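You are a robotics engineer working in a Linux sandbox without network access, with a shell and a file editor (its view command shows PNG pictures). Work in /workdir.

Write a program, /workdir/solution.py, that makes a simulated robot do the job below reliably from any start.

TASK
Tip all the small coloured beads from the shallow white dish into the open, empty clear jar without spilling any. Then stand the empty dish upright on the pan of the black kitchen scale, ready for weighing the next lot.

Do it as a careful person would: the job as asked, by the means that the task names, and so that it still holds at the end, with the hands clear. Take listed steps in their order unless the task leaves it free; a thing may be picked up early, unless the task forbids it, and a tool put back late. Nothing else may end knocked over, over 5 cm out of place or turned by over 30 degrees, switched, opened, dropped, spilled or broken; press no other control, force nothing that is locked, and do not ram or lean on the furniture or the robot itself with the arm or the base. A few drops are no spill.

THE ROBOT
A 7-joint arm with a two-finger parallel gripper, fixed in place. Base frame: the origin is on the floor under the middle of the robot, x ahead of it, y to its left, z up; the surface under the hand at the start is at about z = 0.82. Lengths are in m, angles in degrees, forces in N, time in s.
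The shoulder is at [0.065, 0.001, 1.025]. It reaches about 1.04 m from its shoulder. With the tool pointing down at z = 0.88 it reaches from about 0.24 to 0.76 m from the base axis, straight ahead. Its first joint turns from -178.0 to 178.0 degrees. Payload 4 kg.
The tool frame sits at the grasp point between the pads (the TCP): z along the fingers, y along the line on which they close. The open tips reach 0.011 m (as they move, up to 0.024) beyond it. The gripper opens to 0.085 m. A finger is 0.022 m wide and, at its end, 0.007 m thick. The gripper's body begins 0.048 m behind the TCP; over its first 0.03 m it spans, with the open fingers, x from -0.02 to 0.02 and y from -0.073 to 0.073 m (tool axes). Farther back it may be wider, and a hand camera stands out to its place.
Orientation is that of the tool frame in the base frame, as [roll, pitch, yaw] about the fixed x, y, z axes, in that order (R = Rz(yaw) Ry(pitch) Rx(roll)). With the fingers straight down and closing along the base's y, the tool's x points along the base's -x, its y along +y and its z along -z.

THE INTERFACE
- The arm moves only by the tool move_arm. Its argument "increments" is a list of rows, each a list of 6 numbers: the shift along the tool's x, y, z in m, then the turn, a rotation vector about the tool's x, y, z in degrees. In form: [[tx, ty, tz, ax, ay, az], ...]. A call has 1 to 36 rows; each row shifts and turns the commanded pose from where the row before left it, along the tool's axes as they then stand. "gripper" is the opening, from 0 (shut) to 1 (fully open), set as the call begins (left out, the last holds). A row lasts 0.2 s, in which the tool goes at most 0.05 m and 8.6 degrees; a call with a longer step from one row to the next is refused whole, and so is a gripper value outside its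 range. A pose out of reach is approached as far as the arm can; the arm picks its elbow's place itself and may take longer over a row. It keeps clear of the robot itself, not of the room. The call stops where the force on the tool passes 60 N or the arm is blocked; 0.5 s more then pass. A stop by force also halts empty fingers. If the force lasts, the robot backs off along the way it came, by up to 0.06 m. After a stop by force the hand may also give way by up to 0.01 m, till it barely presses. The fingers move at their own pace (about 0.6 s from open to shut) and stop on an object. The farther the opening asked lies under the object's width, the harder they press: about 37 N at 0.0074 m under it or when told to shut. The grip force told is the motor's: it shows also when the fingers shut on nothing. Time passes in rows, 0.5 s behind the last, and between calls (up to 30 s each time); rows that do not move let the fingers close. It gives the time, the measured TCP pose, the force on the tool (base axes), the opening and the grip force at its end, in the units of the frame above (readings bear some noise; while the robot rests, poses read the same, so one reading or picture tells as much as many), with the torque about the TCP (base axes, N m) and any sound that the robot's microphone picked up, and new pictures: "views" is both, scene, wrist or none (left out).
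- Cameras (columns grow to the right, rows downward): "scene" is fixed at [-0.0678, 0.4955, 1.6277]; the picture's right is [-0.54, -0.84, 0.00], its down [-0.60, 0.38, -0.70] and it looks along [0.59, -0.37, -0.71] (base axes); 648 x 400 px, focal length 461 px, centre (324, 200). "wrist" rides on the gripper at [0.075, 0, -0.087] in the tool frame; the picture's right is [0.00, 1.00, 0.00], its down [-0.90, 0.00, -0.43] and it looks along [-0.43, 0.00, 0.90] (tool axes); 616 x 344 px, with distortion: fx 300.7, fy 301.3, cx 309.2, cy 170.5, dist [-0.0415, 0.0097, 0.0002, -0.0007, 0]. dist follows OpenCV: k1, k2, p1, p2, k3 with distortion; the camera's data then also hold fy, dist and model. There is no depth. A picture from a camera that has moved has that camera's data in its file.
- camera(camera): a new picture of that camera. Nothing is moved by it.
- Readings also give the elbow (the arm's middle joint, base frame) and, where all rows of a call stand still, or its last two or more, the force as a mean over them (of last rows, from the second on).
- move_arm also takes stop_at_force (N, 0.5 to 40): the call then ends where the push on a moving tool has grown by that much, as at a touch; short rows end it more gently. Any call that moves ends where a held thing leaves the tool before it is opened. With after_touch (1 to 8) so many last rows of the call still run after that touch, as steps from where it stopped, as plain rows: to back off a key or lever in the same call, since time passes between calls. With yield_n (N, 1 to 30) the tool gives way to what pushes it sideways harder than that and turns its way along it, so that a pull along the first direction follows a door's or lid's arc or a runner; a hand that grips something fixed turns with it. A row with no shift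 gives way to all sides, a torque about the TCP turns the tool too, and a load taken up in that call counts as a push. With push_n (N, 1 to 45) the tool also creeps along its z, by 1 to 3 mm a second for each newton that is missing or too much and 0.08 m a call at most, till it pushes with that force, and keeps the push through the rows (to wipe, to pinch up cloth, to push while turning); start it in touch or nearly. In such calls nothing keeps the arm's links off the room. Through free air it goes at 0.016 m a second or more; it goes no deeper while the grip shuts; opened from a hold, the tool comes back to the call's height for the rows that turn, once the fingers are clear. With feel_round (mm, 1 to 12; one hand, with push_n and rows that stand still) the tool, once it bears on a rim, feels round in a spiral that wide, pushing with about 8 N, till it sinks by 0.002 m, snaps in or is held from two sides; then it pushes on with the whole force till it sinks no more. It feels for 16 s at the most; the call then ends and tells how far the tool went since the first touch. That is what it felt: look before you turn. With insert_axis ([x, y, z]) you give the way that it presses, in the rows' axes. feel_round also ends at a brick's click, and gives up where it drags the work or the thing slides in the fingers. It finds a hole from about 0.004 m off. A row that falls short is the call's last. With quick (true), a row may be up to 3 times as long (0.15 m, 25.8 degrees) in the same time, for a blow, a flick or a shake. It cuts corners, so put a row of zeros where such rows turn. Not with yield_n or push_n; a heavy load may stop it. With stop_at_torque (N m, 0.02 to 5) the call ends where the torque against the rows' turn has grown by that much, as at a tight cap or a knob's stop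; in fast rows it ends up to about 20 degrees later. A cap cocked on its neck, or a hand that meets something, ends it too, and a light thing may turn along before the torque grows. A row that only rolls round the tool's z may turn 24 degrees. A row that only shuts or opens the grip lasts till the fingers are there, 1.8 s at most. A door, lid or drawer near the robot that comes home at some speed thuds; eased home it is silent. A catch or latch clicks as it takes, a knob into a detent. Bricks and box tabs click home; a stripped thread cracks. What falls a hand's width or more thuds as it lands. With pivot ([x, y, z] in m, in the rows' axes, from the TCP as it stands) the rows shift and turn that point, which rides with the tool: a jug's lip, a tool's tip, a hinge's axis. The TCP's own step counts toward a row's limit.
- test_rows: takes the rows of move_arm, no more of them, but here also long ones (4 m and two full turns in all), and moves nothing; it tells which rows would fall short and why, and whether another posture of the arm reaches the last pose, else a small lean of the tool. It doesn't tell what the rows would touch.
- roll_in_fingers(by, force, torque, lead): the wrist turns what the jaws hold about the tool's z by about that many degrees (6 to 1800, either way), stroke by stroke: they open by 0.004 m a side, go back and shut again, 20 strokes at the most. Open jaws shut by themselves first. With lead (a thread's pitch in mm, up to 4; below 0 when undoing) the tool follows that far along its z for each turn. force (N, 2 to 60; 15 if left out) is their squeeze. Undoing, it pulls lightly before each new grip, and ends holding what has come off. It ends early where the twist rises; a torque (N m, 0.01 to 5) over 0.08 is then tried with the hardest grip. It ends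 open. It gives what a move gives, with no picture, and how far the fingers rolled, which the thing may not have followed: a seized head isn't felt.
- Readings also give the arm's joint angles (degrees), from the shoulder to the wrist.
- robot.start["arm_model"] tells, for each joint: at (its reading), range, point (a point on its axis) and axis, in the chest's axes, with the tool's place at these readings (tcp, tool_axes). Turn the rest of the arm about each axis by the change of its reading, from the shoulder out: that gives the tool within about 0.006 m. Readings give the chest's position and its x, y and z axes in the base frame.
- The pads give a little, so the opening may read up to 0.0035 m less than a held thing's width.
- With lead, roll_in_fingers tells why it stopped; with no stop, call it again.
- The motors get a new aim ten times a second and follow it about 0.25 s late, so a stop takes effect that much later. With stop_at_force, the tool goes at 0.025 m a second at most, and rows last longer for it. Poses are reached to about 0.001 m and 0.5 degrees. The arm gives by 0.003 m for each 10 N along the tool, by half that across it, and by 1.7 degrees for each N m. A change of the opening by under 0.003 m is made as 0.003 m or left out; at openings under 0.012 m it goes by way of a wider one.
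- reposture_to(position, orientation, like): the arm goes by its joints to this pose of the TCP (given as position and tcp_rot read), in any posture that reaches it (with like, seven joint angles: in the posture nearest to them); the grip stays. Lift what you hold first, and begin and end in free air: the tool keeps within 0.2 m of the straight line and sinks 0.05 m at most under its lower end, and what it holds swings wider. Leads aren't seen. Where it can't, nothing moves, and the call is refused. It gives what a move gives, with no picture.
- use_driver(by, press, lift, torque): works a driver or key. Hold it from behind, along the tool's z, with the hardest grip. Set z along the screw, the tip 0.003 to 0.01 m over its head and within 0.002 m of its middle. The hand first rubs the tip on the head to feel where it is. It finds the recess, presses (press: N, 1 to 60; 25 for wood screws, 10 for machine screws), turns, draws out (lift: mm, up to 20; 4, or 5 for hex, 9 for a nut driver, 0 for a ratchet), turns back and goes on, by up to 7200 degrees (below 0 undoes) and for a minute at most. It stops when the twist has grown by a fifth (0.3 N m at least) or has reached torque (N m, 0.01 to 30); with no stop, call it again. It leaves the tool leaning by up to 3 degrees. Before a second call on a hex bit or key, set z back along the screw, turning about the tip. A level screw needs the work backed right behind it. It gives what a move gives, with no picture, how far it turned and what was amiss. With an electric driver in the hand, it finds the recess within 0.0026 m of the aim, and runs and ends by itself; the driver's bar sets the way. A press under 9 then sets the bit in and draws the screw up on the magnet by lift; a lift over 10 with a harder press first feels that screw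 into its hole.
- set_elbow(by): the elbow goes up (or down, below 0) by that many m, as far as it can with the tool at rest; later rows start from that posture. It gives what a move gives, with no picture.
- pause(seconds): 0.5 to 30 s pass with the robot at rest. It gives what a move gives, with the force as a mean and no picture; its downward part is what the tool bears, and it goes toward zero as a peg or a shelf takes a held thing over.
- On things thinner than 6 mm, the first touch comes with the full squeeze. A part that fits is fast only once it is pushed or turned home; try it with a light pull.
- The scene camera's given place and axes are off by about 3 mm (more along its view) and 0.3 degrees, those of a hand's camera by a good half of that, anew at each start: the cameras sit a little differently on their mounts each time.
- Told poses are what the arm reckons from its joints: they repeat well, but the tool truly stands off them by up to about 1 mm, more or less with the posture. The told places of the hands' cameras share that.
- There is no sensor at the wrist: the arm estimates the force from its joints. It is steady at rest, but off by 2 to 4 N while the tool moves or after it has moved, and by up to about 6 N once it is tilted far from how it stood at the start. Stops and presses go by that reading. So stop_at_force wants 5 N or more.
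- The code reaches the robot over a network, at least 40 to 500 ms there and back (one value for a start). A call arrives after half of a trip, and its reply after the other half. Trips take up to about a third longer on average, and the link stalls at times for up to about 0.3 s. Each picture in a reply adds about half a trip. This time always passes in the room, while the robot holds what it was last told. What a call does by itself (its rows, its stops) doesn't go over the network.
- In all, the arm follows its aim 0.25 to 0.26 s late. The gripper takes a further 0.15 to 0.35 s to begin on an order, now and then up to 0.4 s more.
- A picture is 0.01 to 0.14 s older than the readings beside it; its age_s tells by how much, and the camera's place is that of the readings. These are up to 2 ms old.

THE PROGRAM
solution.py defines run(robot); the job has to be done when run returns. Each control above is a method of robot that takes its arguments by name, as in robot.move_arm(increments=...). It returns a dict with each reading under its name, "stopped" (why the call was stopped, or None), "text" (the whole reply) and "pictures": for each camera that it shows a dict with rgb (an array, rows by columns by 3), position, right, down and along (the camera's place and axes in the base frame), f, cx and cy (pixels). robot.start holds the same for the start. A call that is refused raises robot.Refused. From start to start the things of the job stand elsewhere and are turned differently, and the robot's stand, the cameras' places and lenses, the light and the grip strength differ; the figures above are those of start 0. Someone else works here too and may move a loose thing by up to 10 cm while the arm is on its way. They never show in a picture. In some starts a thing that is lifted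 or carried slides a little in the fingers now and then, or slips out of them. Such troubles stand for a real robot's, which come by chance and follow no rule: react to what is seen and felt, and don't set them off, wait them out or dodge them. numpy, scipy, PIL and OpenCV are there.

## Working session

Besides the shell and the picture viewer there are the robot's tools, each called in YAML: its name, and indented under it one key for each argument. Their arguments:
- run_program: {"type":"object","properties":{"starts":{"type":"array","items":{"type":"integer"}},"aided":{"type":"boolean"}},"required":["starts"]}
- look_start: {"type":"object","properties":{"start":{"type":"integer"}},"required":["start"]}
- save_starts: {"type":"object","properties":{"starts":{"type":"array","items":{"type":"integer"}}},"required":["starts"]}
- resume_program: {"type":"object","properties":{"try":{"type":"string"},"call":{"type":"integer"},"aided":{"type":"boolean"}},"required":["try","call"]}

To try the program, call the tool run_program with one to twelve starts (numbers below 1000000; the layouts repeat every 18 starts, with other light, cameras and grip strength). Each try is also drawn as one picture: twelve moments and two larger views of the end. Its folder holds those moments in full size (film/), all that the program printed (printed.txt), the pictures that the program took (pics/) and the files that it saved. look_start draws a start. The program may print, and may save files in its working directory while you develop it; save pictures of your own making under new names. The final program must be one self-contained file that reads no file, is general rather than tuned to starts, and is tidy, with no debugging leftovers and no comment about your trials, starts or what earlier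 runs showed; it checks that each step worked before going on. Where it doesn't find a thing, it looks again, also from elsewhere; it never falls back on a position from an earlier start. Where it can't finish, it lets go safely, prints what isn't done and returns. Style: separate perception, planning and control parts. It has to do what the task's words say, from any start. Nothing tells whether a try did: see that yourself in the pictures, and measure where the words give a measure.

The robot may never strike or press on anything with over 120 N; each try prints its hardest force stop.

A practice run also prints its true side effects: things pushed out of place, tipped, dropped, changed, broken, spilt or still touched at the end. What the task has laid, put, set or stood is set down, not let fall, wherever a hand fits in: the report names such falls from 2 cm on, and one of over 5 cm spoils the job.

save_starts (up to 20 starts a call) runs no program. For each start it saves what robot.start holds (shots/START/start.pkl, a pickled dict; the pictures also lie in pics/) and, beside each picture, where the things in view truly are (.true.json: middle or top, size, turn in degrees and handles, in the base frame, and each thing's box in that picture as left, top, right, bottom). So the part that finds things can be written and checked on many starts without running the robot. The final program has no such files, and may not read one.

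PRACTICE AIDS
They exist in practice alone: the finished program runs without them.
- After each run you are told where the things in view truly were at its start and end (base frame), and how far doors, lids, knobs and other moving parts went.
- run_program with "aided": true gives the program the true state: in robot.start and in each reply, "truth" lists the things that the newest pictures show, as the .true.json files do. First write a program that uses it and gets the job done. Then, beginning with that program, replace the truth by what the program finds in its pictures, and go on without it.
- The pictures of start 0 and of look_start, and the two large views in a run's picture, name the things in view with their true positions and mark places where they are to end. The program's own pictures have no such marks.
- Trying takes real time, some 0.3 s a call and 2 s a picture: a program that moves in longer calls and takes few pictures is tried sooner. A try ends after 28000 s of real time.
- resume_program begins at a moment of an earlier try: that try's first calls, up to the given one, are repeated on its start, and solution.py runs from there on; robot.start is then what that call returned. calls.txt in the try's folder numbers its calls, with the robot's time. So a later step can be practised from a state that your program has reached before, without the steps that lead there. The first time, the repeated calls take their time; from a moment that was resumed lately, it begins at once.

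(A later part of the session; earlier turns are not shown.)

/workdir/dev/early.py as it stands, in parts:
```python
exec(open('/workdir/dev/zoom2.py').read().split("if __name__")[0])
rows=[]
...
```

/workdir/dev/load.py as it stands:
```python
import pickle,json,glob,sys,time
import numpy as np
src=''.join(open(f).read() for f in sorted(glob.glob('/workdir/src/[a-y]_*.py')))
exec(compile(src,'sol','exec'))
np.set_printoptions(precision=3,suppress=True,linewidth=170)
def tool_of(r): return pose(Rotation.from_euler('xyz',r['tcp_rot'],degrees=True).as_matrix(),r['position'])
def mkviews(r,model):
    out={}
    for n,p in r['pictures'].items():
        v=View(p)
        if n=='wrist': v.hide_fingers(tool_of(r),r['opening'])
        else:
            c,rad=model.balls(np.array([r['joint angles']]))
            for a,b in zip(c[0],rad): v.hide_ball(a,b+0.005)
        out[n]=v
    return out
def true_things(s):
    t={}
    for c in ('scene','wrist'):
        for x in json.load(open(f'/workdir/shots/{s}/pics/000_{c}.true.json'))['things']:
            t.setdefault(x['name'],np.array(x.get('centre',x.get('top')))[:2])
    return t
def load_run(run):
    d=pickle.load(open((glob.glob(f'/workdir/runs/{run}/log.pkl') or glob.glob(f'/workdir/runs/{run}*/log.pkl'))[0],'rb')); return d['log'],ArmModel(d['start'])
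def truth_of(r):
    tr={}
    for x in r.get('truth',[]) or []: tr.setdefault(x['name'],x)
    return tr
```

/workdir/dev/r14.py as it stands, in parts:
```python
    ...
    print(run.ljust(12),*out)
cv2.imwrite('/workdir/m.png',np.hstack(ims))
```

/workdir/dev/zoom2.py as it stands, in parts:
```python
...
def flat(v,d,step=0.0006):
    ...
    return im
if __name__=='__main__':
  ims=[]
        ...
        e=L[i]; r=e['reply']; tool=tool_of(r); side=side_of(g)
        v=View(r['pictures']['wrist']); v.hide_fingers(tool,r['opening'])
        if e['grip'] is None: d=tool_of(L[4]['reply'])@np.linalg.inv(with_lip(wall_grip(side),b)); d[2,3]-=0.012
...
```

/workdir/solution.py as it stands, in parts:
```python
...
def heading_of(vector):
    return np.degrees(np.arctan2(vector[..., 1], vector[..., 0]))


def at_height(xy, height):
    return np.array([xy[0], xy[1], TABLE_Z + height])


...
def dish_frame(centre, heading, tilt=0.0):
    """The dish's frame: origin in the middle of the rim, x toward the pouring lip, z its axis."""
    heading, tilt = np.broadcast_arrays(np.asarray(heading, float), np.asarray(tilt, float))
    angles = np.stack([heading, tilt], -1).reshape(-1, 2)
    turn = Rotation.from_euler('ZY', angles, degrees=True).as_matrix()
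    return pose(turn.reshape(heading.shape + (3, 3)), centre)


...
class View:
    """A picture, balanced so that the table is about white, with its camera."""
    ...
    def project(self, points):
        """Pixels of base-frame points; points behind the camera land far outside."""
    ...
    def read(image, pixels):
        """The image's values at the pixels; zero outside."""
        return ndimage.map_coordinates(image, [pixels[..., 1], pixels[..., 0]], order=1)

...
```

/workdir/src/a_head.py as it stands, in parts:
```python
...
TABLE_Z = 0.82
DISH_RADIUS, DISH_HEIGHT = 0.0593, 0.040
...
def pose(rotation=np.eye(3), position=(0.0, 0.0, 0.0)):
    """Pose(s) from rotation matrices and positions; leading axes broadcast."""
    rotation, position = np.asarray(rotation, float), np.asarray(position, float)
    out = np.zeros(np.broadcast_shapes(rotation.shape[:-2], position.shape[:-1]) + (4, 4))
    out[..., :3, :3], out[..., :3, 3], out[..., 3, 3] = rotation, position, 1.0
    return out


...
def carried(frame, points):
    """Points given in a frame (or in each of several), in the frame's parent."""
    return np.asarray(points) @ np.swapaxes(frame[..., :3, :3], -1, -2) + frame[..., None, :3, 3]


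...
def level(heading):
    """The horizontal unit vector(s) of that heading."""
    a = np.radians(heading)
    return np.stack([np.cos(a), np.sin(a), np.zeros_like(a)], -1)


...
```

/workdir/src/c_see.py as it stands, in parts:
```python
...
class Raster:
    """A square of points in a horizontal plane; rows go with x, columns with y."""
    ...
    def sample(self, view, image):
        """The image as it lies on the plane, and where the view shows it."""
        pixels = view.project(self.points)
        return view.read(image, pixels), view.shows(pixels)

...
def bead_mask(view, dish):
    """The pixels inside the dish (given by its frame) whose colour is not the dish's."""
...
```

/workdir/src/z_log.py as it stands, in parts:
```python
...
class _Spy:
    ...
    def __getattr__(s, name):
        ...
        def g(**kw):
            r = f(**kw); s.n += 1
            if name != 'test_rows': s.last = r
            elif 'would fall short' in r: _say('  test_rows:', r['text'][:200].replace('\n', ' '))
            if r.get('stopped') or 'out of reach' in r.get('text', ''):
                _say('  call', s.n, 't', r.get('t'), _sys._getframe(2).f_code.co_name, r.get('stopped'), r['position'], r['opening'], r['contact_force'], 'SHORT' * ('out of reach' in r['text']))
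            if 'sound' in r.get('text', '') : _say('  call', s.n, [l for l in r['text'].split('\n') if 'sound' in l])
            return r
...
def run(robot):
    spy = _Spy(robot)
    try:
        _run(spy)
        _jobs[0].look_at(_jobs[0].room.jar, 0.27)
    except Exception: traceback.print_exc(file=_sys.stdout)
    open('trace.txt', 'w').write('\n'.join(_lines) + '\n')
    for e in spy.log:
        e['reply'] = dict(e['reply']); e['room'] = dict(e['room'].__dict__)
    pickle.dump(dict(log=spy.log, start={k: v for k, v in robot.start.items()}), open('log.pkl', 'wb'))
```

```bash
cd /workdir && sed -i 's/_jobs\[0\].look_at(_jobs\[0\].room.jar, 0.27)/_jobs[0].look_at(_jobs[0].room.jar, 0.25)/' src/z_log.py && cat src/[a-z]_*.py > solution.py && cat > dev/heap.py <<'EOF'
exec(open('/workdir/dev/zoom2.py').read().split("if __name__")[0])
# per run: heap before and after the first burst, the last look into the jar, and around it
rows=[]; runs=[r for a in sys.argv[1:] for r in sorted((x.split('/')[-1] for x in glob.glob(f'/workdir/runs/{a}'+'*'*('start' not in a))),key=lambda r:int(r.split('start')[1]))]
for run in runs:
    L,M=load_run(run); row=[]; tips=[i for i,e in enumerate(L) if e['by']=='tip']; H=200
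    def tl(i): e=L[i]; return np.degrees(np.arccos((tool_of(e['reply'])@np.linalg.inv(e['grip']))[2,2]))
    for want in (90,108):
        if not tips: row.append(np.zeros((100,130,3),np.uint8)); continue
        i=min(tips[-12:],key=lambda i:abs(tl(i)-want)); e=L[i]; r=e['reply']; v=View(r['pictures']['wrist']); d=tool_of(r)@np.linalg.inv(e['grip'])
        d=dish_frame(d[:3,3],heading_of(d[:3,2]),tl(i))
        im=flat(v,d)[:100,55:185].copy(); cv2.putText(im,'%.0f'%tl(i),(2,96),0,0.4,(0,255,255),1); row.append(im)
    row=[np.vstack(row)]; e=L[-1]; r=e['reply']; j=e['room']['jar']
    for cam,half in (('wrist',0.037),('wrist',0.14)):
        v=View(r['pictures'][cam]); p=v.project(at_height(j,0.01)); k=half*v.focal[0]/np.linalg.norm(v.origin-at_height(j,0.01))
        g=np.linspace(-k,k,H).astype(np.float32); X,Y=np.meshgrid(g+np.float32(p[0]),g+np.float32(p[1]))
        im=cv2.remap(v.rgb[...,::-1].astype(np.float32),X,Y,cv2.INTER_CUBIC)
        row.append(np.clip((im-0.25)*330 if half<0.1 else im*200,0,255).astype(np.uint8))
    im=np.hstack(row); cv2.putText(im,run,(134,12),0,0.45,(0,0,255),1); rows.append(im)
    print(run,*[l.strip().split(' merit')[0] for l in open(f'/workdir/runs/{run}/trace.txt') if 'plan pour' in l or 'RECOVER' in l or 'test_rows' in l], 'seat', np.round([e['seat'] for e in L if e['seat'] is not None][-1][:2]*[1000,1]) if tips else '')
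while len(rows)%3: rows.append(np.zeros_like(rows[0]))
cv2.imwrite('/workdir/m.png',np.vstack([np.hstack(rows[k:k+3]) for k in range(0,len(rows),3)]))
EOF
```

```text
(no output)
```

run_program:
  starts: [2,3,4,7,8,10]
  aided: true

```text
start 2: the program ran to its end; ended at 152 s after 61 calls; force stops 0; side effects: none; picture: runs/015_start2/film.png
truly, at the start (base frame, m): sorting dish middle [0.286, 0.371, 0.841], turned -36.0 degrees; bead jar middle [0.433, 0.4, 0.869], turned -19.0 degrees; kitchen scale pan top [0.554, 0.06, 0.838], turned -45.0 degrees; jar lid middle [0.372, 0.485, 0.914], turned -45.0 degrees; bead jar middle [0.372, 0.485, 0.869], turned -45.0 degrees
truly, at the end (base frame, m): sorting dish middle [0.555, 0.06, 0.859], turned 164.0 degrees; bead jar middle [0.433, 0.4, 0.869], turned -19.0 degrees; kitchen scale pan top [0.554, 0.06, 0.838], turned -45.0 degrees; jar lid middle [0.372, 0.485, 0.914], turned -45.0 degrees; bead jar middle [0.372, 0.485, 0.869], turned -45.0 degrees; jar lid middle [0.657, 0.375, 0.827], turned -45.0 degrees; top craft chest drawer middle [0.531, 0.178, 0.696], slid to 0.0 (shut 0.0, open 0.373); kitchen scale middle [0.542, 0.047, 0.829], turned -45.0 degrees
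truly, parts that move: top craft chest drawer slides from 0 (shut) to 373 (open) mm: 0 at the start, 0 to 0 on the way, 0 at the end; kitchen scale tare button slides from 0 (shut) to 2 (open) mm: -0 at the start, -0 to -0 on the way, -0 at the end; second craft chest drawer slides from 0 (shut) to 373 (open) mm: 0 at the start, 0 to 0 on the way, 0 at the end; spray bottle trigger turns from 0 (shut) to 20 (open) degrees: -0 at the start, -0 to -0 on the way, -0 at the end
Done: emptying the dish into the jar.
Done: standing the dish on the pan.

start 3: the program ran to its end; ended at 150 s after 61 calls; force stops 0; side effects: none; picture: runs/015_start3/film.png
truly, at the start (base frame, m): sorting dish middle [0.318, 0.255, 0.841], turned 144.0 degrees; bead jar middle [0.428, 0.339, 0.869], turned -35.0 degrees; kitchen scale pan top [0.645, 0.15, 0.838], turned -45.0 degrees
truly, at the end (base frame, m): sorting dish middle [0.643, 0.149, 0.859], turned 5.0 degrees; bead jar middle [0.428, 0.339, 0.869], turned -35.0 degrees; kitchen scale pan top [0.645, 0.15, 0.838], turned -45.0 degrees; bead jar middle [0.462, 0.576, 0.869], turned -45.0 degrees; jar lid middle [0.658, 0.375, 0.827], turned -45.0 degrees; kitchen scale middle [0.632, 0.137, 0.829], turned -45.0 degrees; kitchen scale tare button middle [0.61, 0.037, 0.839], slid to -0.0 (shut 0.0, open 0.002)
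truly, parts that move: kitchen scale tare button slides from 0 (shut) to 2 (open) mm: -0 at the start, -0 to -0 on the way, -0 at the end; top craft chest drawer slides from 0 (shut) to 373 (open) mm: 0 at the start, 0 to 0 on the way, 0 at the end; spray bottle trigger turns from 0 (shut) to 20 (open) degrees: -0 at the start, -0 to -0 on the way, -0 at the end
Done: emptying the dish into the jar.
Done: standing the dish on the pan.

start 4: the program ran to its end; ended at 155 s after 61 calls; force stops 0; side effects: none; picture: runs/015_start4/film.png
truly, at the start (base frame, m): sorting dish middle [0.264, 0.431, 0.841], turned -76.0 degrees; bead jar middle [0.602, 0.514, 0.869], turned -57.0 degrees; kitchen scale pan top [0.649, 0.225, 0.838], turned -45.0 degrees; kitchen scale tare button middle [0.614, 0.113, 0.839], slid to -0.0 (shut 0.0, open 0.002)
truly, at the end (base frame, m): sorting dish middle [0.644, 0.227, 0.859], turned -154.0 degrees; bead jar middle [0.602, 0.514, 0.869], turned -57.0 degrees; kitchen scale pan top [0.649, 0.225, 0.838], turned -45.0 degrees; jar lid middle [0.657, 0.446, 0.827], turned -45.0 degrees; jar lid middle [0.466, 0.651, 0.914], turned -45.0 degrees; bead jar middle [0.466, 0.651, 0.869], turned -45.0 degrees; kitchen scale middle [0.636, 0.212, 0.829], turned -45.0 degrees; top craft chest drawer middle [0.531, 0.249, 0.696], slid to 0.0 (shut 0.0, open 0.373)
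truly, parts that move: kitchen scale tare button slides from 0 (shut) to 2 (open) mm: -0 at the start, -0 to -0 on the way, -0 at the end; top craft chest drawer slides from 0 (shut) to 373 (open) mm: 0 at the start, 0 to 0 on the way, 0 at the end; second craft chest drawer slides from 0 (shut) to 373 (open) mm: 0 at the start, 0 to 0 on the way, 0 at the end; spray bottle trigger turns from 0 (shut) to 20 (open) degrees: -0 at the start, -0 to -0 on the way, -0 at the end
Done: emptying the dish into the jar.
Done: standing the dish on the pan.

start 7: the program ran to its end; ended at 153 s after 62 calls; force stops 0; side effects: none; picture: runs/015_start7/film.png
truly, at the start (base frame, m): sorting dish middle [0.251, 0.436, 0.841], turned -92.0 degrees; bead jar middle [0.435, 0.34, 0.869], turned 81.0 degrees; kitchen scale pan top [0.597, 0.107, 0.838], turned -45.0 degrees; jar lid middle [0.415, 0.533, 0.914], turned -45.0 degrees; bead jar middle [0.415, 0.533, 0.869], turned -45.0 degrees
truly, at the end (base frame, m): sorting dish middle [0.601, 0.103, 0.859], turned 9.0 degrees; bead jar middle [0.435, 0.34, 0.869], turned 81.0 degrees; kitchen scale pan top [0.597, 0.107, 0.838], turned -45.0 degrees; jar lid middle [0.415, 0.533, 0.914], turned -45.0 degrees; bead jar middle [0.415, 0.533, 0.869], turned -45.0 degrees; jar lid middle [0.622, 0.41, 0.827], turned -45.0 degrees; kitchen scale middle [0.585, 0.094, 0.829], turned -45.0 degrees; kitchen scale tare button middle [0.563, -0.005, 0.839], slid to -0.0 (shut 0.0, open 0.002)
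truly, parts that move: kitchen scale tare button slides from 0 (shut) to 2 (open) mm: -0 at the start, -0 to -0 on the way, -0 at the end
Done: emptying the dish into the jar.
Done: standing the dish on the pan.

start 8: the program ran to its end; ended at 175 s after 62 calls; force stops 0; side effects: none; picture: runs/015_start8/film.png
truly, at the start (base frame, m): sorting dish middle [0.323, 0.452, 0.841], turned -13.0 degrees; bead jar middle [0.553, 0.434, 0.869], turned -103.0 degrees; kitchen scale pan top [0.67, 0.175, 0.838], turned -45.0 degrees
truly, at the end (base frame, m): sorting dish middle [0.672, 0.171, 0.859], turned 176.0 degrees; bead jar middle [0.553, 0.434, 0.869], turned -103.0 degrees; kitchen scale pan top [0.67, 0.175, 0.838], turned -45.0 degrees; jar lid middle [0.487, 0.601, 0.914], turned -45.0 degrees; jar lid middle [0.657, 0.375, 0.827], turned -45.0 degrees; bead jar middle [0.487, 0.601, 0.869], turned -45.0 degrees; kitchen scale middle [0.657, 0.162, 0.829], turned -45.0 degrees; top craft chest drawer middle [0.531, 0.178, 0.696], slid to 0.0 (shut 0.0, open 0.373)
truly, parts that move: top craft chest drawer slides from 0 (shut) to 373 (open) mm: 0 at the start, 0 to 0 on the way, 0 at the end; second craft chest drawer slides from 0 (shut) to 373 (open) mm: 0 at the start, 0 to 0 on the way, 0 at the end; spray bottle trigger turns from 0 (shut) to 20 (open) degrees: -0 at the start, -0 to -0 on the way, -0 at the end; kitchen scale tare button slides from 0 (shut) to 2 (open) mm: -0 at the start, -0 to -0 on the way, -0 at the end
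Done: emptying the dish into the jar.
Done: standing the dish on the pan.

start 10: the program ran to its end; ended at 159 s after 61 calls; force stops 0; side effects: none; picture: runs/015_start10/film.png
truly, at the start (base frame, m): sorting dish middle [0.253, 0.315, 0.841], turned -31.0 degrees; bead jar middle [0.408, 0.361, 0.869], turned -43.0 degrees; kitchen scale pan top [0.518, 0.116, 0.838], turned -45.0 degrees; kitchen scale tare button middle [0.483, 0.004, 0.839], slid to -0.0 (shut 0.0, open 0.002); kitchen scale middle [0.505, 0.103, 0.829], turned -45.0 degrees
truly, at the end (base frame, m): sorting dish middle [0.516, 0.117, 0.859], turned -11.0 degrees; bead jar middle [0.408, 0.361, 0.869], turned -43.0 degrees; kitchen scale pan top [0.518, 0.116, 0.838], turned -45.0 degrees; jar lid middle [0.335, 0.542, 0.914], turned -45.0 degrees; bead jar middle [0.335, 0.542, 0.869], turned -45.0 degrees; jar lid middle [0.622, 0.34, 0.827], turned -45.0 degrees; kitchen scale middle [0.505, 0.103, 0.829], turned -45.0 degrees; kitchen scale tare button middle [0.483, 0.004, 0.839], slid to -0.0 (shut 0.0, open 0.002)
truly, parts that move: kitchen scale tare button slides from 0 (shut) to 2 (open) mm: -0 at the start, -0 to -0 on the way, -0 at the end; spray bottle trigger turns from 0 (shut) to 20 (open) degrees: -0 at the start, -0 to -0 on the way, -0 at the end
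Done: emptying the dish into the jar.
Done: standing the dish on the pan.
```

```bash
cd /workdir && rm -f m.png; python dev/heap.py 015
```

```text
015_start2 plan pour side -1 b -101 mis -175 h -54 seat [18. 40.]
015_start3 plan pour side -1 b -101 mis 5 h -35 seat [20. 29.]
015_start4 plan pour side 1 b 101 mis -5 h -214 seat [ 7. 23.]
015_start7 plan pour side 1 b 121 mis -1 h -416 seat [20. 40.]
015_start8 plan pour side -1 b -105 mis -179 h -65 seat [16. 27.]
015_start10 plan pour side 1 b 141 mis 17 h -48 seat [20. 40.]
```

View /workdir/m.png

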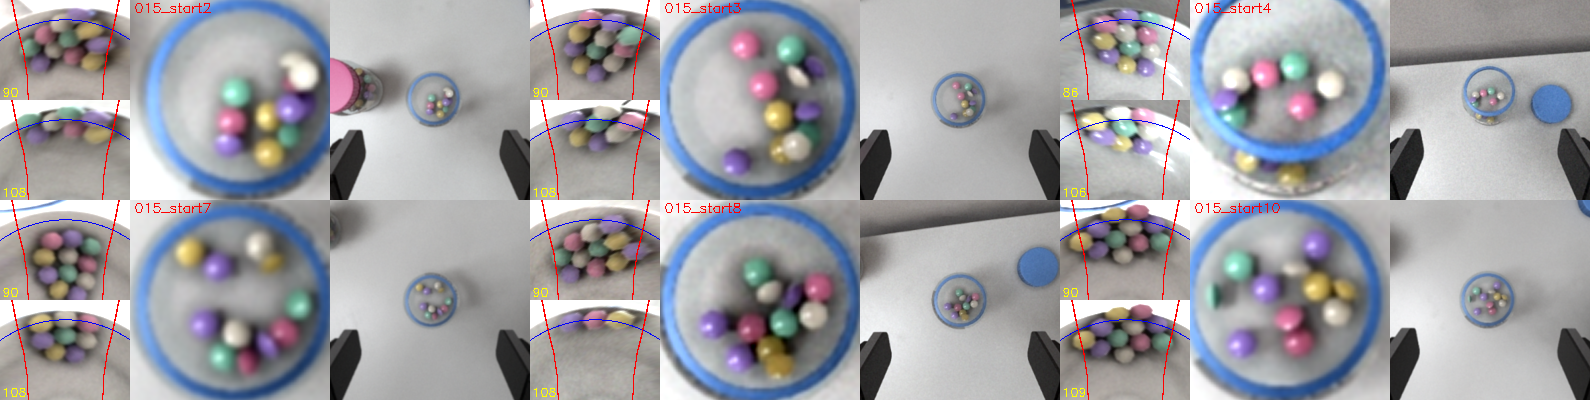

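```bash
cd /workdir && grep "plan pour" runs/011_start*/trace.txt | cut -c1-70; grep -E "GRIP|nogrip" runs/015_start4/trace.txt | sed -E 's/(jar|JAR|pan|PAN)\([^)]*\)//g'; for r in runs/009* runs/01[125]*; do echo -n "$r: "; grep -oE "seat\([0-9,-]+\)" $r/trace.txt | uniq | tr -d 'seat' | tail -1; done | paste - - - -
```

```text
runs/011_start1/trace.txt:  plan pour side -1 b -141 mis -8 h -441 mer
runs/011_start11/trace.txt:  plan pour side -1 b -141 mis -6 h -127 me
runs/011_start13/trace.txt:  plan pour side -1 b -141 mis -0 h -434 me
runs/011_start6/trace.txt:  plan pour side -1 b -141 mis -1 h -442 mer
runs/011_start8/trace.txt:  plan pour side -1 b -101 mis 3 h -62 merit
runs/011_start9/trace.txt:  plan pour side -1 b -121 mis 3 h -178 meri
runs/011_start9/trace.txt:  plan pour side -1 b -121 mis 90 h -110 mer
 4 c14 t41 pick  pan[0.0,0.0] GRIP tilt 1.1 dg(1.9,0.9) op 6.8 err(2.2,1.6,-0.8;-1.9) seat(20,41) beads
 5 c16 t44 pick  pan[0.0,0.0] GRIP tilt 1.0 dg(1.0,1.0) op 6.0 err(2.6,0.9,-0.1;-1.0) seat(20,40) beads
 6 c19 t51 pour  pan[0.0,0.0] GRIP tilt 45.3 dg(0.4,0.3) op 6.0 err(1.5,-1.0,1.6;-1.7) seat(19,40) beads
 7 c21 t55 tip   GRIP tilt 63.2 dg(2.3,1.3) op 6.0 err(-0.3,-1.1,2.1;-0.8) seat(20,42) beads
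 8 c23 t60 tip   GRIP tilt 72.2 dg(0.3,0.3) op 6.0 err(-0.8,-1.3,2.6;0.2) seat(20,42) beads
 9 c25 t67 tip   GRIP tilt 82.0 dg(0.2,0.2) op 6.0 err(-0.9,-1.3,2.0;0.0) seat(20,42) beads
10 c27 t72 tip   GRIP tilt 86.3 dg(2.1,3.7) op 5.6 err(-1.2,-0.4,2.6;0.3) seat(18,38) beads
11 c29 t79 tip   GRIP tilt 95.9 dg(0.4,0.2) op 5.6 err(-0.3,-0.6,1.4;-0.1) seat(18,38) beads
12 c31 t84 tip   GRIP tilt 99.2 dg(1.8,3.0) op 4.8 err(-1.1,-0.6,2.2;0.2) seat(17,35) beads
13 c33 t90 tip   GRIP tilt 106.2 dg(2.0,1.9) op 4.8 err(-0.4,-0.0,3.4;-1.8) seat(17,33) beads
14 c35 t95 tip   GRIP tilt 114.2 dg(0.3,0.2) op 4.8 err(-0.5,1.2,3.5;-1.8) seat(17,33) beads
15 c37 t101 tip   GRIP tilt 121.2 dg(0.3,0.2) op 4.8 err(-1.2,0.9,3.2;-0.8) seat(17,33)
16 c39 t106 tip   GRIP tilt 129.1 dg(0.0,0.1) op 4.8 err(-1.9,0.7,2.4;-0.9) seat(17,33)
17 c41 t113 tip   GRIP tilt 137.0 dg(0.5,1.1) op 5.2 err(-1.7,1.4,2.1;-2.0) seat(17,32)
18 c44 t126 pour  pan[0.0,0.0] GRIP tilt 41.7 dg(6.6,4.2) op 4.4 err(0.9,-1.6,1.0;0.7) seat(14,28)
19 c48 t132 set_down   GRIP tilt 5.8 dg(10.5,6.0) op 4.0 err(-0.5,-2.6,0.8;-0.2) seat(7,23)
20 c50 t136 set_down   GRIP tilt 0.6 dg(0.5,0.6) op 4.0 err(-0.5,-2.4,0.3;-1.4) seat(7,23)
runs/009_start2: runs/009_start3: runs/009_start4: runs/009_start5: runs/009_start6: runs/009_start7: runs/011_start1: (19,40)	runs/011_start11: (19,39)	runs/011_start13: (19,38)	runs/011_start6: (19,39)
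runs/011_start8: (13,33)	runs/011_start9: (18,37)	runs/012_start0: (12,8)	runs/012_start1: (21,39)
runs/012_start11: (20,39)	runs/012_start13: (20,38)	runs/012_start5: (21,39)	runs/012_start6: (16,29)
runs/015_start10: (20,40)	runs/015_start2: (18,40)	runs/015_start3: (20,29)	runs/015_start4: (7,23)
runs/015_start7: (20,40)	runs/015_start8: (16,27)		
```

```bash
cd /workdir && cat > /tmp/a.py <<'EOF'
exec(open('/workdir/dev/load.py').read())
for run in ['008_start0','012_start0','009_start4','015_start4','011_start8','015_start8','009_start6','012_start6','009_start3','015_start3','009_start2','015_start2']:
    try: L,M=load_run(run)
    except Exception as x: print(run,'-'); continue
    prev=None; out=[]; t0=None
    for e in L:
        r=e['reply']; tr=truth_of(r)
        if e.get('grip') is None or 'sorting dish' not in tr: continue
        c=carried(np.linalg.inv(tool_of(r)),[tr['sorting dish']['centre']])[0]*1000
        if t0 is None: t0=r['t']
        if prev is not None:
            d=np.linalg.norm(c-prev[0])
            out.append(('[%.0f-%.0f: %.1f]'%(prev[1]-t0,r['t']-t0,d)) if d>1.8 else '.')
        prev=(c,r['t'])
    print(run,'t0 %.0f'%t0,''.join(out))
EOF
python /tmp/a.py
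```

```text
008_start0 t0 36 [0-4: 4.4][4-11: 5.0].............[94-100: 2.2].
012_start0 t0 37 [0-4: 2.9][4-14: 10.7].[19-24: 2.6]........[78-86: 2.5][86-102: 7.0][102-113: 4.4].
009_start4 t0 33 [0-3: 3.1][3-15: 4.7].[20-29: 2.5]..
015_start4 t0 41 [0-3: 2.0]....[26-32: 3.9].[38-43: 3.3].....[72-86: 6.2][86-92: 12.0].
011_start8 t0 36 .[4-17: 6.5]...........[85-100: 5.3]..
015_start8 t0 40 .[4-16: 3.1][16-21: 4.0]..........[86-100: 5.1][100-107: 2.3].
009_start6 t0 31 [0-4: 3.3]..............[83-88: 6.6].
012_start6 t0 32 ...[13-18: 4.0]...........[93-96: 5.5]
009_start3 t0 30 .[4-9: 2.6]...[24-30: 2.1].......[69-81: 5.9][81-88: 2.4]..
015_start3 t0 34 .[3-12: 2.8]...........[74-86: 5.0]..
009_start2 t0 32 .................
015_start2 t0 36 ................
```

```bash
cd /workdir && cat > dev/r14.py <<'EOF'
exec(open('/workdir/dev/load.py').read())
res=[]
for run in sorted(glob.glob('runs/009*')+glob.glob('runs/01[125]*')):
    run=run[5:]
    L,M=load_run(run); e=L[1]; tr=truth_of(e['reply'])
    if 'sorting dish' not in tr: continue
    v=mkviews(e['reply'],M)['wrist']; c=np.array(tr['sorting dish']['centre']); yaw=tr['sorting dish']['yaw']
    dish=pose(position=at_height(c,DISH_HEIGHT))
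    raster = Raster(dish[:3, 3], 0.042, 0.0007, dish[2, 3] - TABLE_Z - 0.031)
    pts = raster.points[raster.sample(v, np.float32(bead_mask(v, dish)))[0] > 0.5]; pts-=pts.mean(0); hs=np.arange(180.)
    out=[]
    for sg in (0.001,0.0015,0.002,0.003):
        sc=[np.sum(ndimage.gaussian_filter1d(np.histogram(pts@level(h+90),np.arange(-0.05,0.05,0.0002))[0]*1.0,sg/0.0002)**2) for h in hs]
        out.append((hs[np.argmax(sc)]-yaw)%180)
    res.append(out)
print(np.array(res).T.round())
EOF
python dev/r14.py
```

```text
[[103. 102. 102. 102. 103. 103. 102. 103. 102. 103. 103. 102. 103. 103. 102. 102. 103. 103. 102. 103. 102. 103. 103. 103.]
 [103. 102. 102. 102. 103. 103. 102. 102. 102. 103. 103. 102. 102. 103. 102. 102. 103. 103. 101. 103. 102. 103. 103. 103.]
 [102. 102. 102. 102. 102. 102. 102. 102. 102. 103. 103. 102. 102. 102. 102. 102. 102. 102. 101. 102. 102. 102. 102. 102.]
 [102. 101. 101. 101. 101. 102. 101. 102. 101. 101. 102. 101. 101. 101. 101. 102. 102. 102. 100. 101. 101. 102. 102. 102.]]
```

```bash
cd /workdir && cat > dev/exp3.py <<'EOF'

_ps = pouring_stance
def pouring_stance(jar, heading, tilt, grip, lift=0.0):
    where = _ps(jar, heading, tilt, grip, lift)
    where[..., :3] += OFFSET * level(heading + 90)
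    return where
EOF
(cat src/[a-z]_*.py dev/exp3.py; echo "OFFSET = -0.004") > solution.py
```

```text
(no output)
```

run_program:
  starts: [20,26,27,28,34,35]
  aided: true

```text
start 20: the program ran to its end; ended at 145 s after 61 calls; force stops 0; side effects: none; picture: runs/016_start20/film.png
truly, at the start (base frame, m): sorting dish middle [0.286, 0.371, 0.841], turned -36.0 degrees; bead jar middle [0.433, 0.4, 0.869], turned -19.0 degrees; kitchen scale pan top [0.554, 0.06, 0.838], turned -45.0 degrees; kitchen scale tare button middle [0.52, -0.053, 0.839], slid to -0.0 (shut 0.0, open 0.002); kitchen scale middle [0.542, 0.047, 0.829], turned -45.0 degrees
truly, at the end (base frame, m): sorting dish middle [0.556, 0.057, 0.859], turned 164.0 degrees; bead jar middle [0.433, 0.4, 0.869], turned -19.0 degrees; jar lid middle [0.372, 0.485, 0.914], turned -45.0 degrees; bead jar middle [0.372, 0.485, 0.869], turned -45.0 degrees; jar lid middle [0.657, 0.375, 0.827], turned -45.0 degrees; kitchen scale middle [0.542, 0.047, 0.829], turned -45.0 degrees
truly, parts that move: kitchen scale tare button slides from 0 (shut) to 2 (open) mm: -0 at the start, -0 to -0 on the way, -0 at the end; spray bottle trigger turns from 0 (shut) to 20 (open) degrees: -0 at the start, -0 to -0 on the way, -0 at the end
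Done: emptying the dish into the jar.
Done: standing the dish on the pan.

start 26: the program ran to its end; ended at 181 s after 62 calls; force stops 0; side effects: none; picture: runs/016_start26/film.png
truly, at the start (base frame, m): sorting dish middle [0.323, 0.452, 0.841], turned -13.0 degrees; bead jar middle [0.553, 0.434, 0.869], turned -103.0 degrees; kitchen scale pan top [0.67, 0.175, 0.838], turned -45.0 degrees; kitchen scale tare button middle [0.635, 0.062, 0.839], slid to -0.0 (shut 0.0, open 0.002)
truly, at the end (base frame, m): sorting dish middle [0.667, 0.171, 0.859], turned -164.0 degrees; bead jar middle [0.553, 0.434, 0.869], turned -103.0 degrees; kitchen scale pan top [0.67, 0.175, 0.838], turned -45.0 degrees; jar lid middle [0.487, 0.601, 0.914], turned -45.0 degrees; jar lid middle [0.657, 0.375, 0.827], turned -45.0 degrees; bead jar middle [0.487, 0.601, 0.869], turned -45.0 degrees; kitchen scale middle [0.657, 0.162, 0.829], turned -45.0 degrees; top craft chest drawer middle [0.531, 0.178, 0.696], slid to 0.0 (shut 0.0, open 0.373)
truly, parts that move: kitchen scale tare button slides from 0 (shut) to 2 (open) mm: -0 at the start, -0 to -0 on the way, -0 at the end; top craft chest drawer slides from 0 (shut) to 373 (open) mm: 0 at the start, 0 to 0 on the way, 0 at the end; spray bottle trigger turns from 0 (shut) to 20 (open) degrees: -0 at the start, -0 to -0 on the way, -0 at the end
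Done: emptying the dish into the jar.
Done: standing the dish on the pan.

start 27: the program ran to its end; ended at 167 s after 62 calls; force stops 0; side effects: none; picture: runs/016_start27/film.png
truly, at the start (base frame, m): sorting dish middle [0.365, 0.371, 0.841], turned -8.0 degrees; bead jar middle [0.598, 0.301, 0.869], turned -45.0 degrees; kitchen scale pan top [0.53, 0.175, 0.838], turned -45.0 degrees; jar lid middle [0.347, 0.6, 0.914], turned -45.0 degrees; bead jar middle [0.347, 0.6, 0.869], turned -45.0 degrees
truly, at the end (base frame, m): sorting dish middle [0.538, 0.171, 0.859], turned -19.0 degrees; bead jar middle [0.598, 0.301, 0.869], turned -45.0 degrees; kitchen scale pan top [0.53, 0.175, 0.838], turned -45.0 degrees; jar lid middle [0.622, 0.41, 0.827], turned -45.0 degrees; kitchen scale middle [0.517, 0.162, 0.829], turned -45.0 degrees; kitchen scale tare button middle [0.495, 0.062, 0.839], slid to -0.0 (shut 0.0, open 0.002); spray bottle middle [0.863, 0.113, 0.955], turned -45.0 degrees; sponge middle [0.686, -0.049, 0.836]; jar lid middle [0.347, 0.6, 0.914], turned -45.0 degrees; bead jar middle [0.347, 0.6, 0.869], turned -45.0 degrees
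truly, parts that move: kitchen scale tare button slides from 0 (shut) to 2 (open) mm: -0 at the start, -0 to -0 on the way, -0 at the end; top craft chest drawer slides from 0 (shut) to 373 (open) mm: 0 at the start, 0 to 0 on the way, 0 at the end
Done: emptying the dish into the jar.
Done: standing the dish on the pan.

start 28: the program ran to its end; ended at 143 s after 61 calls; force stops 0; side effects: none; picture: runs/016_start28/film.png
truly, at the start (base frame, m): sorting dish middle [0.253, 0.315, 0.841], turned -31.0 degrees; bead jar middle [0.408, 0.361, 0.869], turned -43.0 degrees; kitchen scale pan top [0.518, 0.116, 0.838], turned -45.0 degrees; jar lid middle [0.335, 0.542, 0.914], turned -45.0 degrees; kitchen scale middle [0.505, 0.103, 0.829], turned -45.0 degrees; bead jar middle [0.335, 0.542, 0.869], turned -45.0 degrees; jar lid middle [0.622, 0.34, 0.827], turned -45.0 degrees; kitchen scale tare button middle [0.483, 0.004, 0.839], slid to -0.0 (shut 0.0, open 0.002)
truly, at the end (base frame, m): sorting dish middle [0.516, 0.114, 0.859], turned -11.0 degrees; bead jar middle [0.408, 0.361, 0.869], turned -43.0 degrees; kitchen scale pan top [0.518, 0.116, 0.838], turned -45.0 degrees; jar lid middle [0.335, 0.542, 0.914], turned -45.0 degrees; bead jar middle [0.335, 0.542, 0.869], turned -45.0 degrees; jar lid middle [0.622, 0.34, 0.827], turned -45.0 degrees; kitchen scale middle [0.505, 0.103, 0.829], turned -45.0 degrees; top craft chest drawer middle [0.496, 0.143, 0.696], slid to 0.0 (shut 0.0, open 0.373); kitchen scale tare button middle [0.483, 0.004, 0.839], slid to -0.0 (shut 0.0, open 0.002)
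truly, parts that move: kitchen scale tare button slides from 0 (shut) to 2 (open) mm: -0 at the start, -0 to -0 on the way, -0 at the end; top craft chest drawer slides from 0 (shut) to 373 (open) mm: 0 at the start, 0 to 0 on the way, 0 at the end; second craft chest drawer slides from 0 (shut) to 373 (open) mm: 0 at the start, 0 to 0 on the way, 0 at the end; spray bottle trigger turns from 0 (shut) to 20 (open) degrees: -0 at the start, -0 to -0 on the way, -0 at the end
Done: emptying the dish into the jar.
Done: standing the dish on the pan.

start 34: the program ran to its end; ended at 154 s after 62 calls; force stops 0; side effects: none; picture: runs/016_start34/film.png
truly, at the start (base frame, m): sorting dish middle [0.405, 0.496, 0.841], turned -4.0 degrees; bead jar middle [0.41, 0.231, 0.869], turned -118.0 degrees; kitchen scale pan top [0.677, 0.183, 0.838], turned -45.0 degrees
truly, at the end (base frame, m): sorting dish middle [0.676, 0.179, 0.859], turned -155.0 degrees; bead jar middle [0.41, 0.231, 0.869], turned -118.0 degrees; kitchen scale pan top [0.677, 0.183, 0.838], turned -45.0 degrees; kitchen scale middle [0.665, 0.17, 0.829], turned -45.0 degrees; kitchen scale tare button middle [0.643, 0.07, 0.839], slid to -0.0 (shut 0.0, open 0.002); top craft chest drawer middle [0.531, 0.178, 0.696], slid to 0.0 (shut 0.0, open 0.373); jar lid middle [0.657, 0.375, 0.827], turned -45.0 degrees; jar lid middle [0.495, 0.608, 0.914], turned -45.0 degrees; bead jar middle [0.495, 0.608, 0.869], turned -45.0 degrees
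truly, parts that move: top craft chest drawer slides from 0 (shut) to 373 (open) mm: 0 at the start, 0 to 0 on the way, 0 at the end; spray bottle trigger turns from 0 (shut) to 20 (open) degrees: -0 at the start, -0 to -0 on the way, -0 at the end; second craft chest drawer slides from 0 (shut) to 373 (open) mm: 0 at the start, 0 to 0 on the way, 0 at the end; kitchen scale tare button slides from 0 (shut) to 2 (open) mm: -0 at the start, -0 to -0 on the way, -0 at the end
Done: emptying the dish into the jar.
Done: standing the dish on the pan.

start 35: the program ran to its end; ended at 143 s after 61 calls; force stops 0; side effects: none; picture: runs/016_start35/film.png
truly, at the start (base frame, m): sorting dish middle [0.37, 0.409, 0.841], turned -46.0 degrees; bead jar middle [0.542, 0.338, 0.869], turned -38.0 degrees; kitchen scale pan top [0.607, 0.113, 0.838], turned -45.0 degrees; kitchen scale tare button middle [0.573, 0.0, 0.839], slid to -0.0 (shut 0.0, open 0.002); kitchen scale middle [0.595, 0.1, 0.829], turned -45.0 degrees
truly, at the end (base frame, m): sorting dish middle [0.603, 0.104, 0.859], turned -166.0 degrees; bead jar middle [0.542, 0.338, 0.869], turned -38.0 degrees; kitchen scale pan top [0.607, 0.113, 0.838], turned -45.0 degrees; jar lid middle [0.425, 0.538, 0.914], turned -45.0 degrees; jar lid middle [0.693, 0.41, 0.827], turned -45.0 degrees; bead jar middle [0.425, 0.538, 0.869], turned -45.0 degrees; kitchen scale middle [0.595, 0.1, 0.829], turned -45.0 degrees; kitchen scale tare button middle [0.573, 0.0, 0.839], slid to -0.0 (shut 0.0, open 0.002)
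truly, parts that move: kitchen scale tare button slides from 0 (shut) to 2 (open) mm: -0 at the start, -0 to -0 on the way, -0 at the end; top craft chest drawer slides from 0 (shut) to 373 (open) mm: 0 at the start, 0 to 0 on the way, 0 at the end
Done: emptying the dish into the jar.
Done: standing the dish on the pan.
```

```bash
cd /workdir && rm -f m.png; python dev/heap.py 016
```

```text
016_start20 plan pour side -1 b -101 mis -176 h -55 seat [19. 38.]
016_start26 plan pour side -1 b -111 mis 180 h -67 seat [17. 39.]
016_start27 plan pour side -1 b -117 mis 180 h -81 seat [19. 41.]
016_start28 plan pour side 1 b 141 mis 15 h -49 seat [18. 39.]
016_start34 plan pour side 1 b 129 mis -180 h -436 seat [19. 39.]
016_start35 plan pour side 1 b 137 mis 179 h -70 seat [14. 30.]
```

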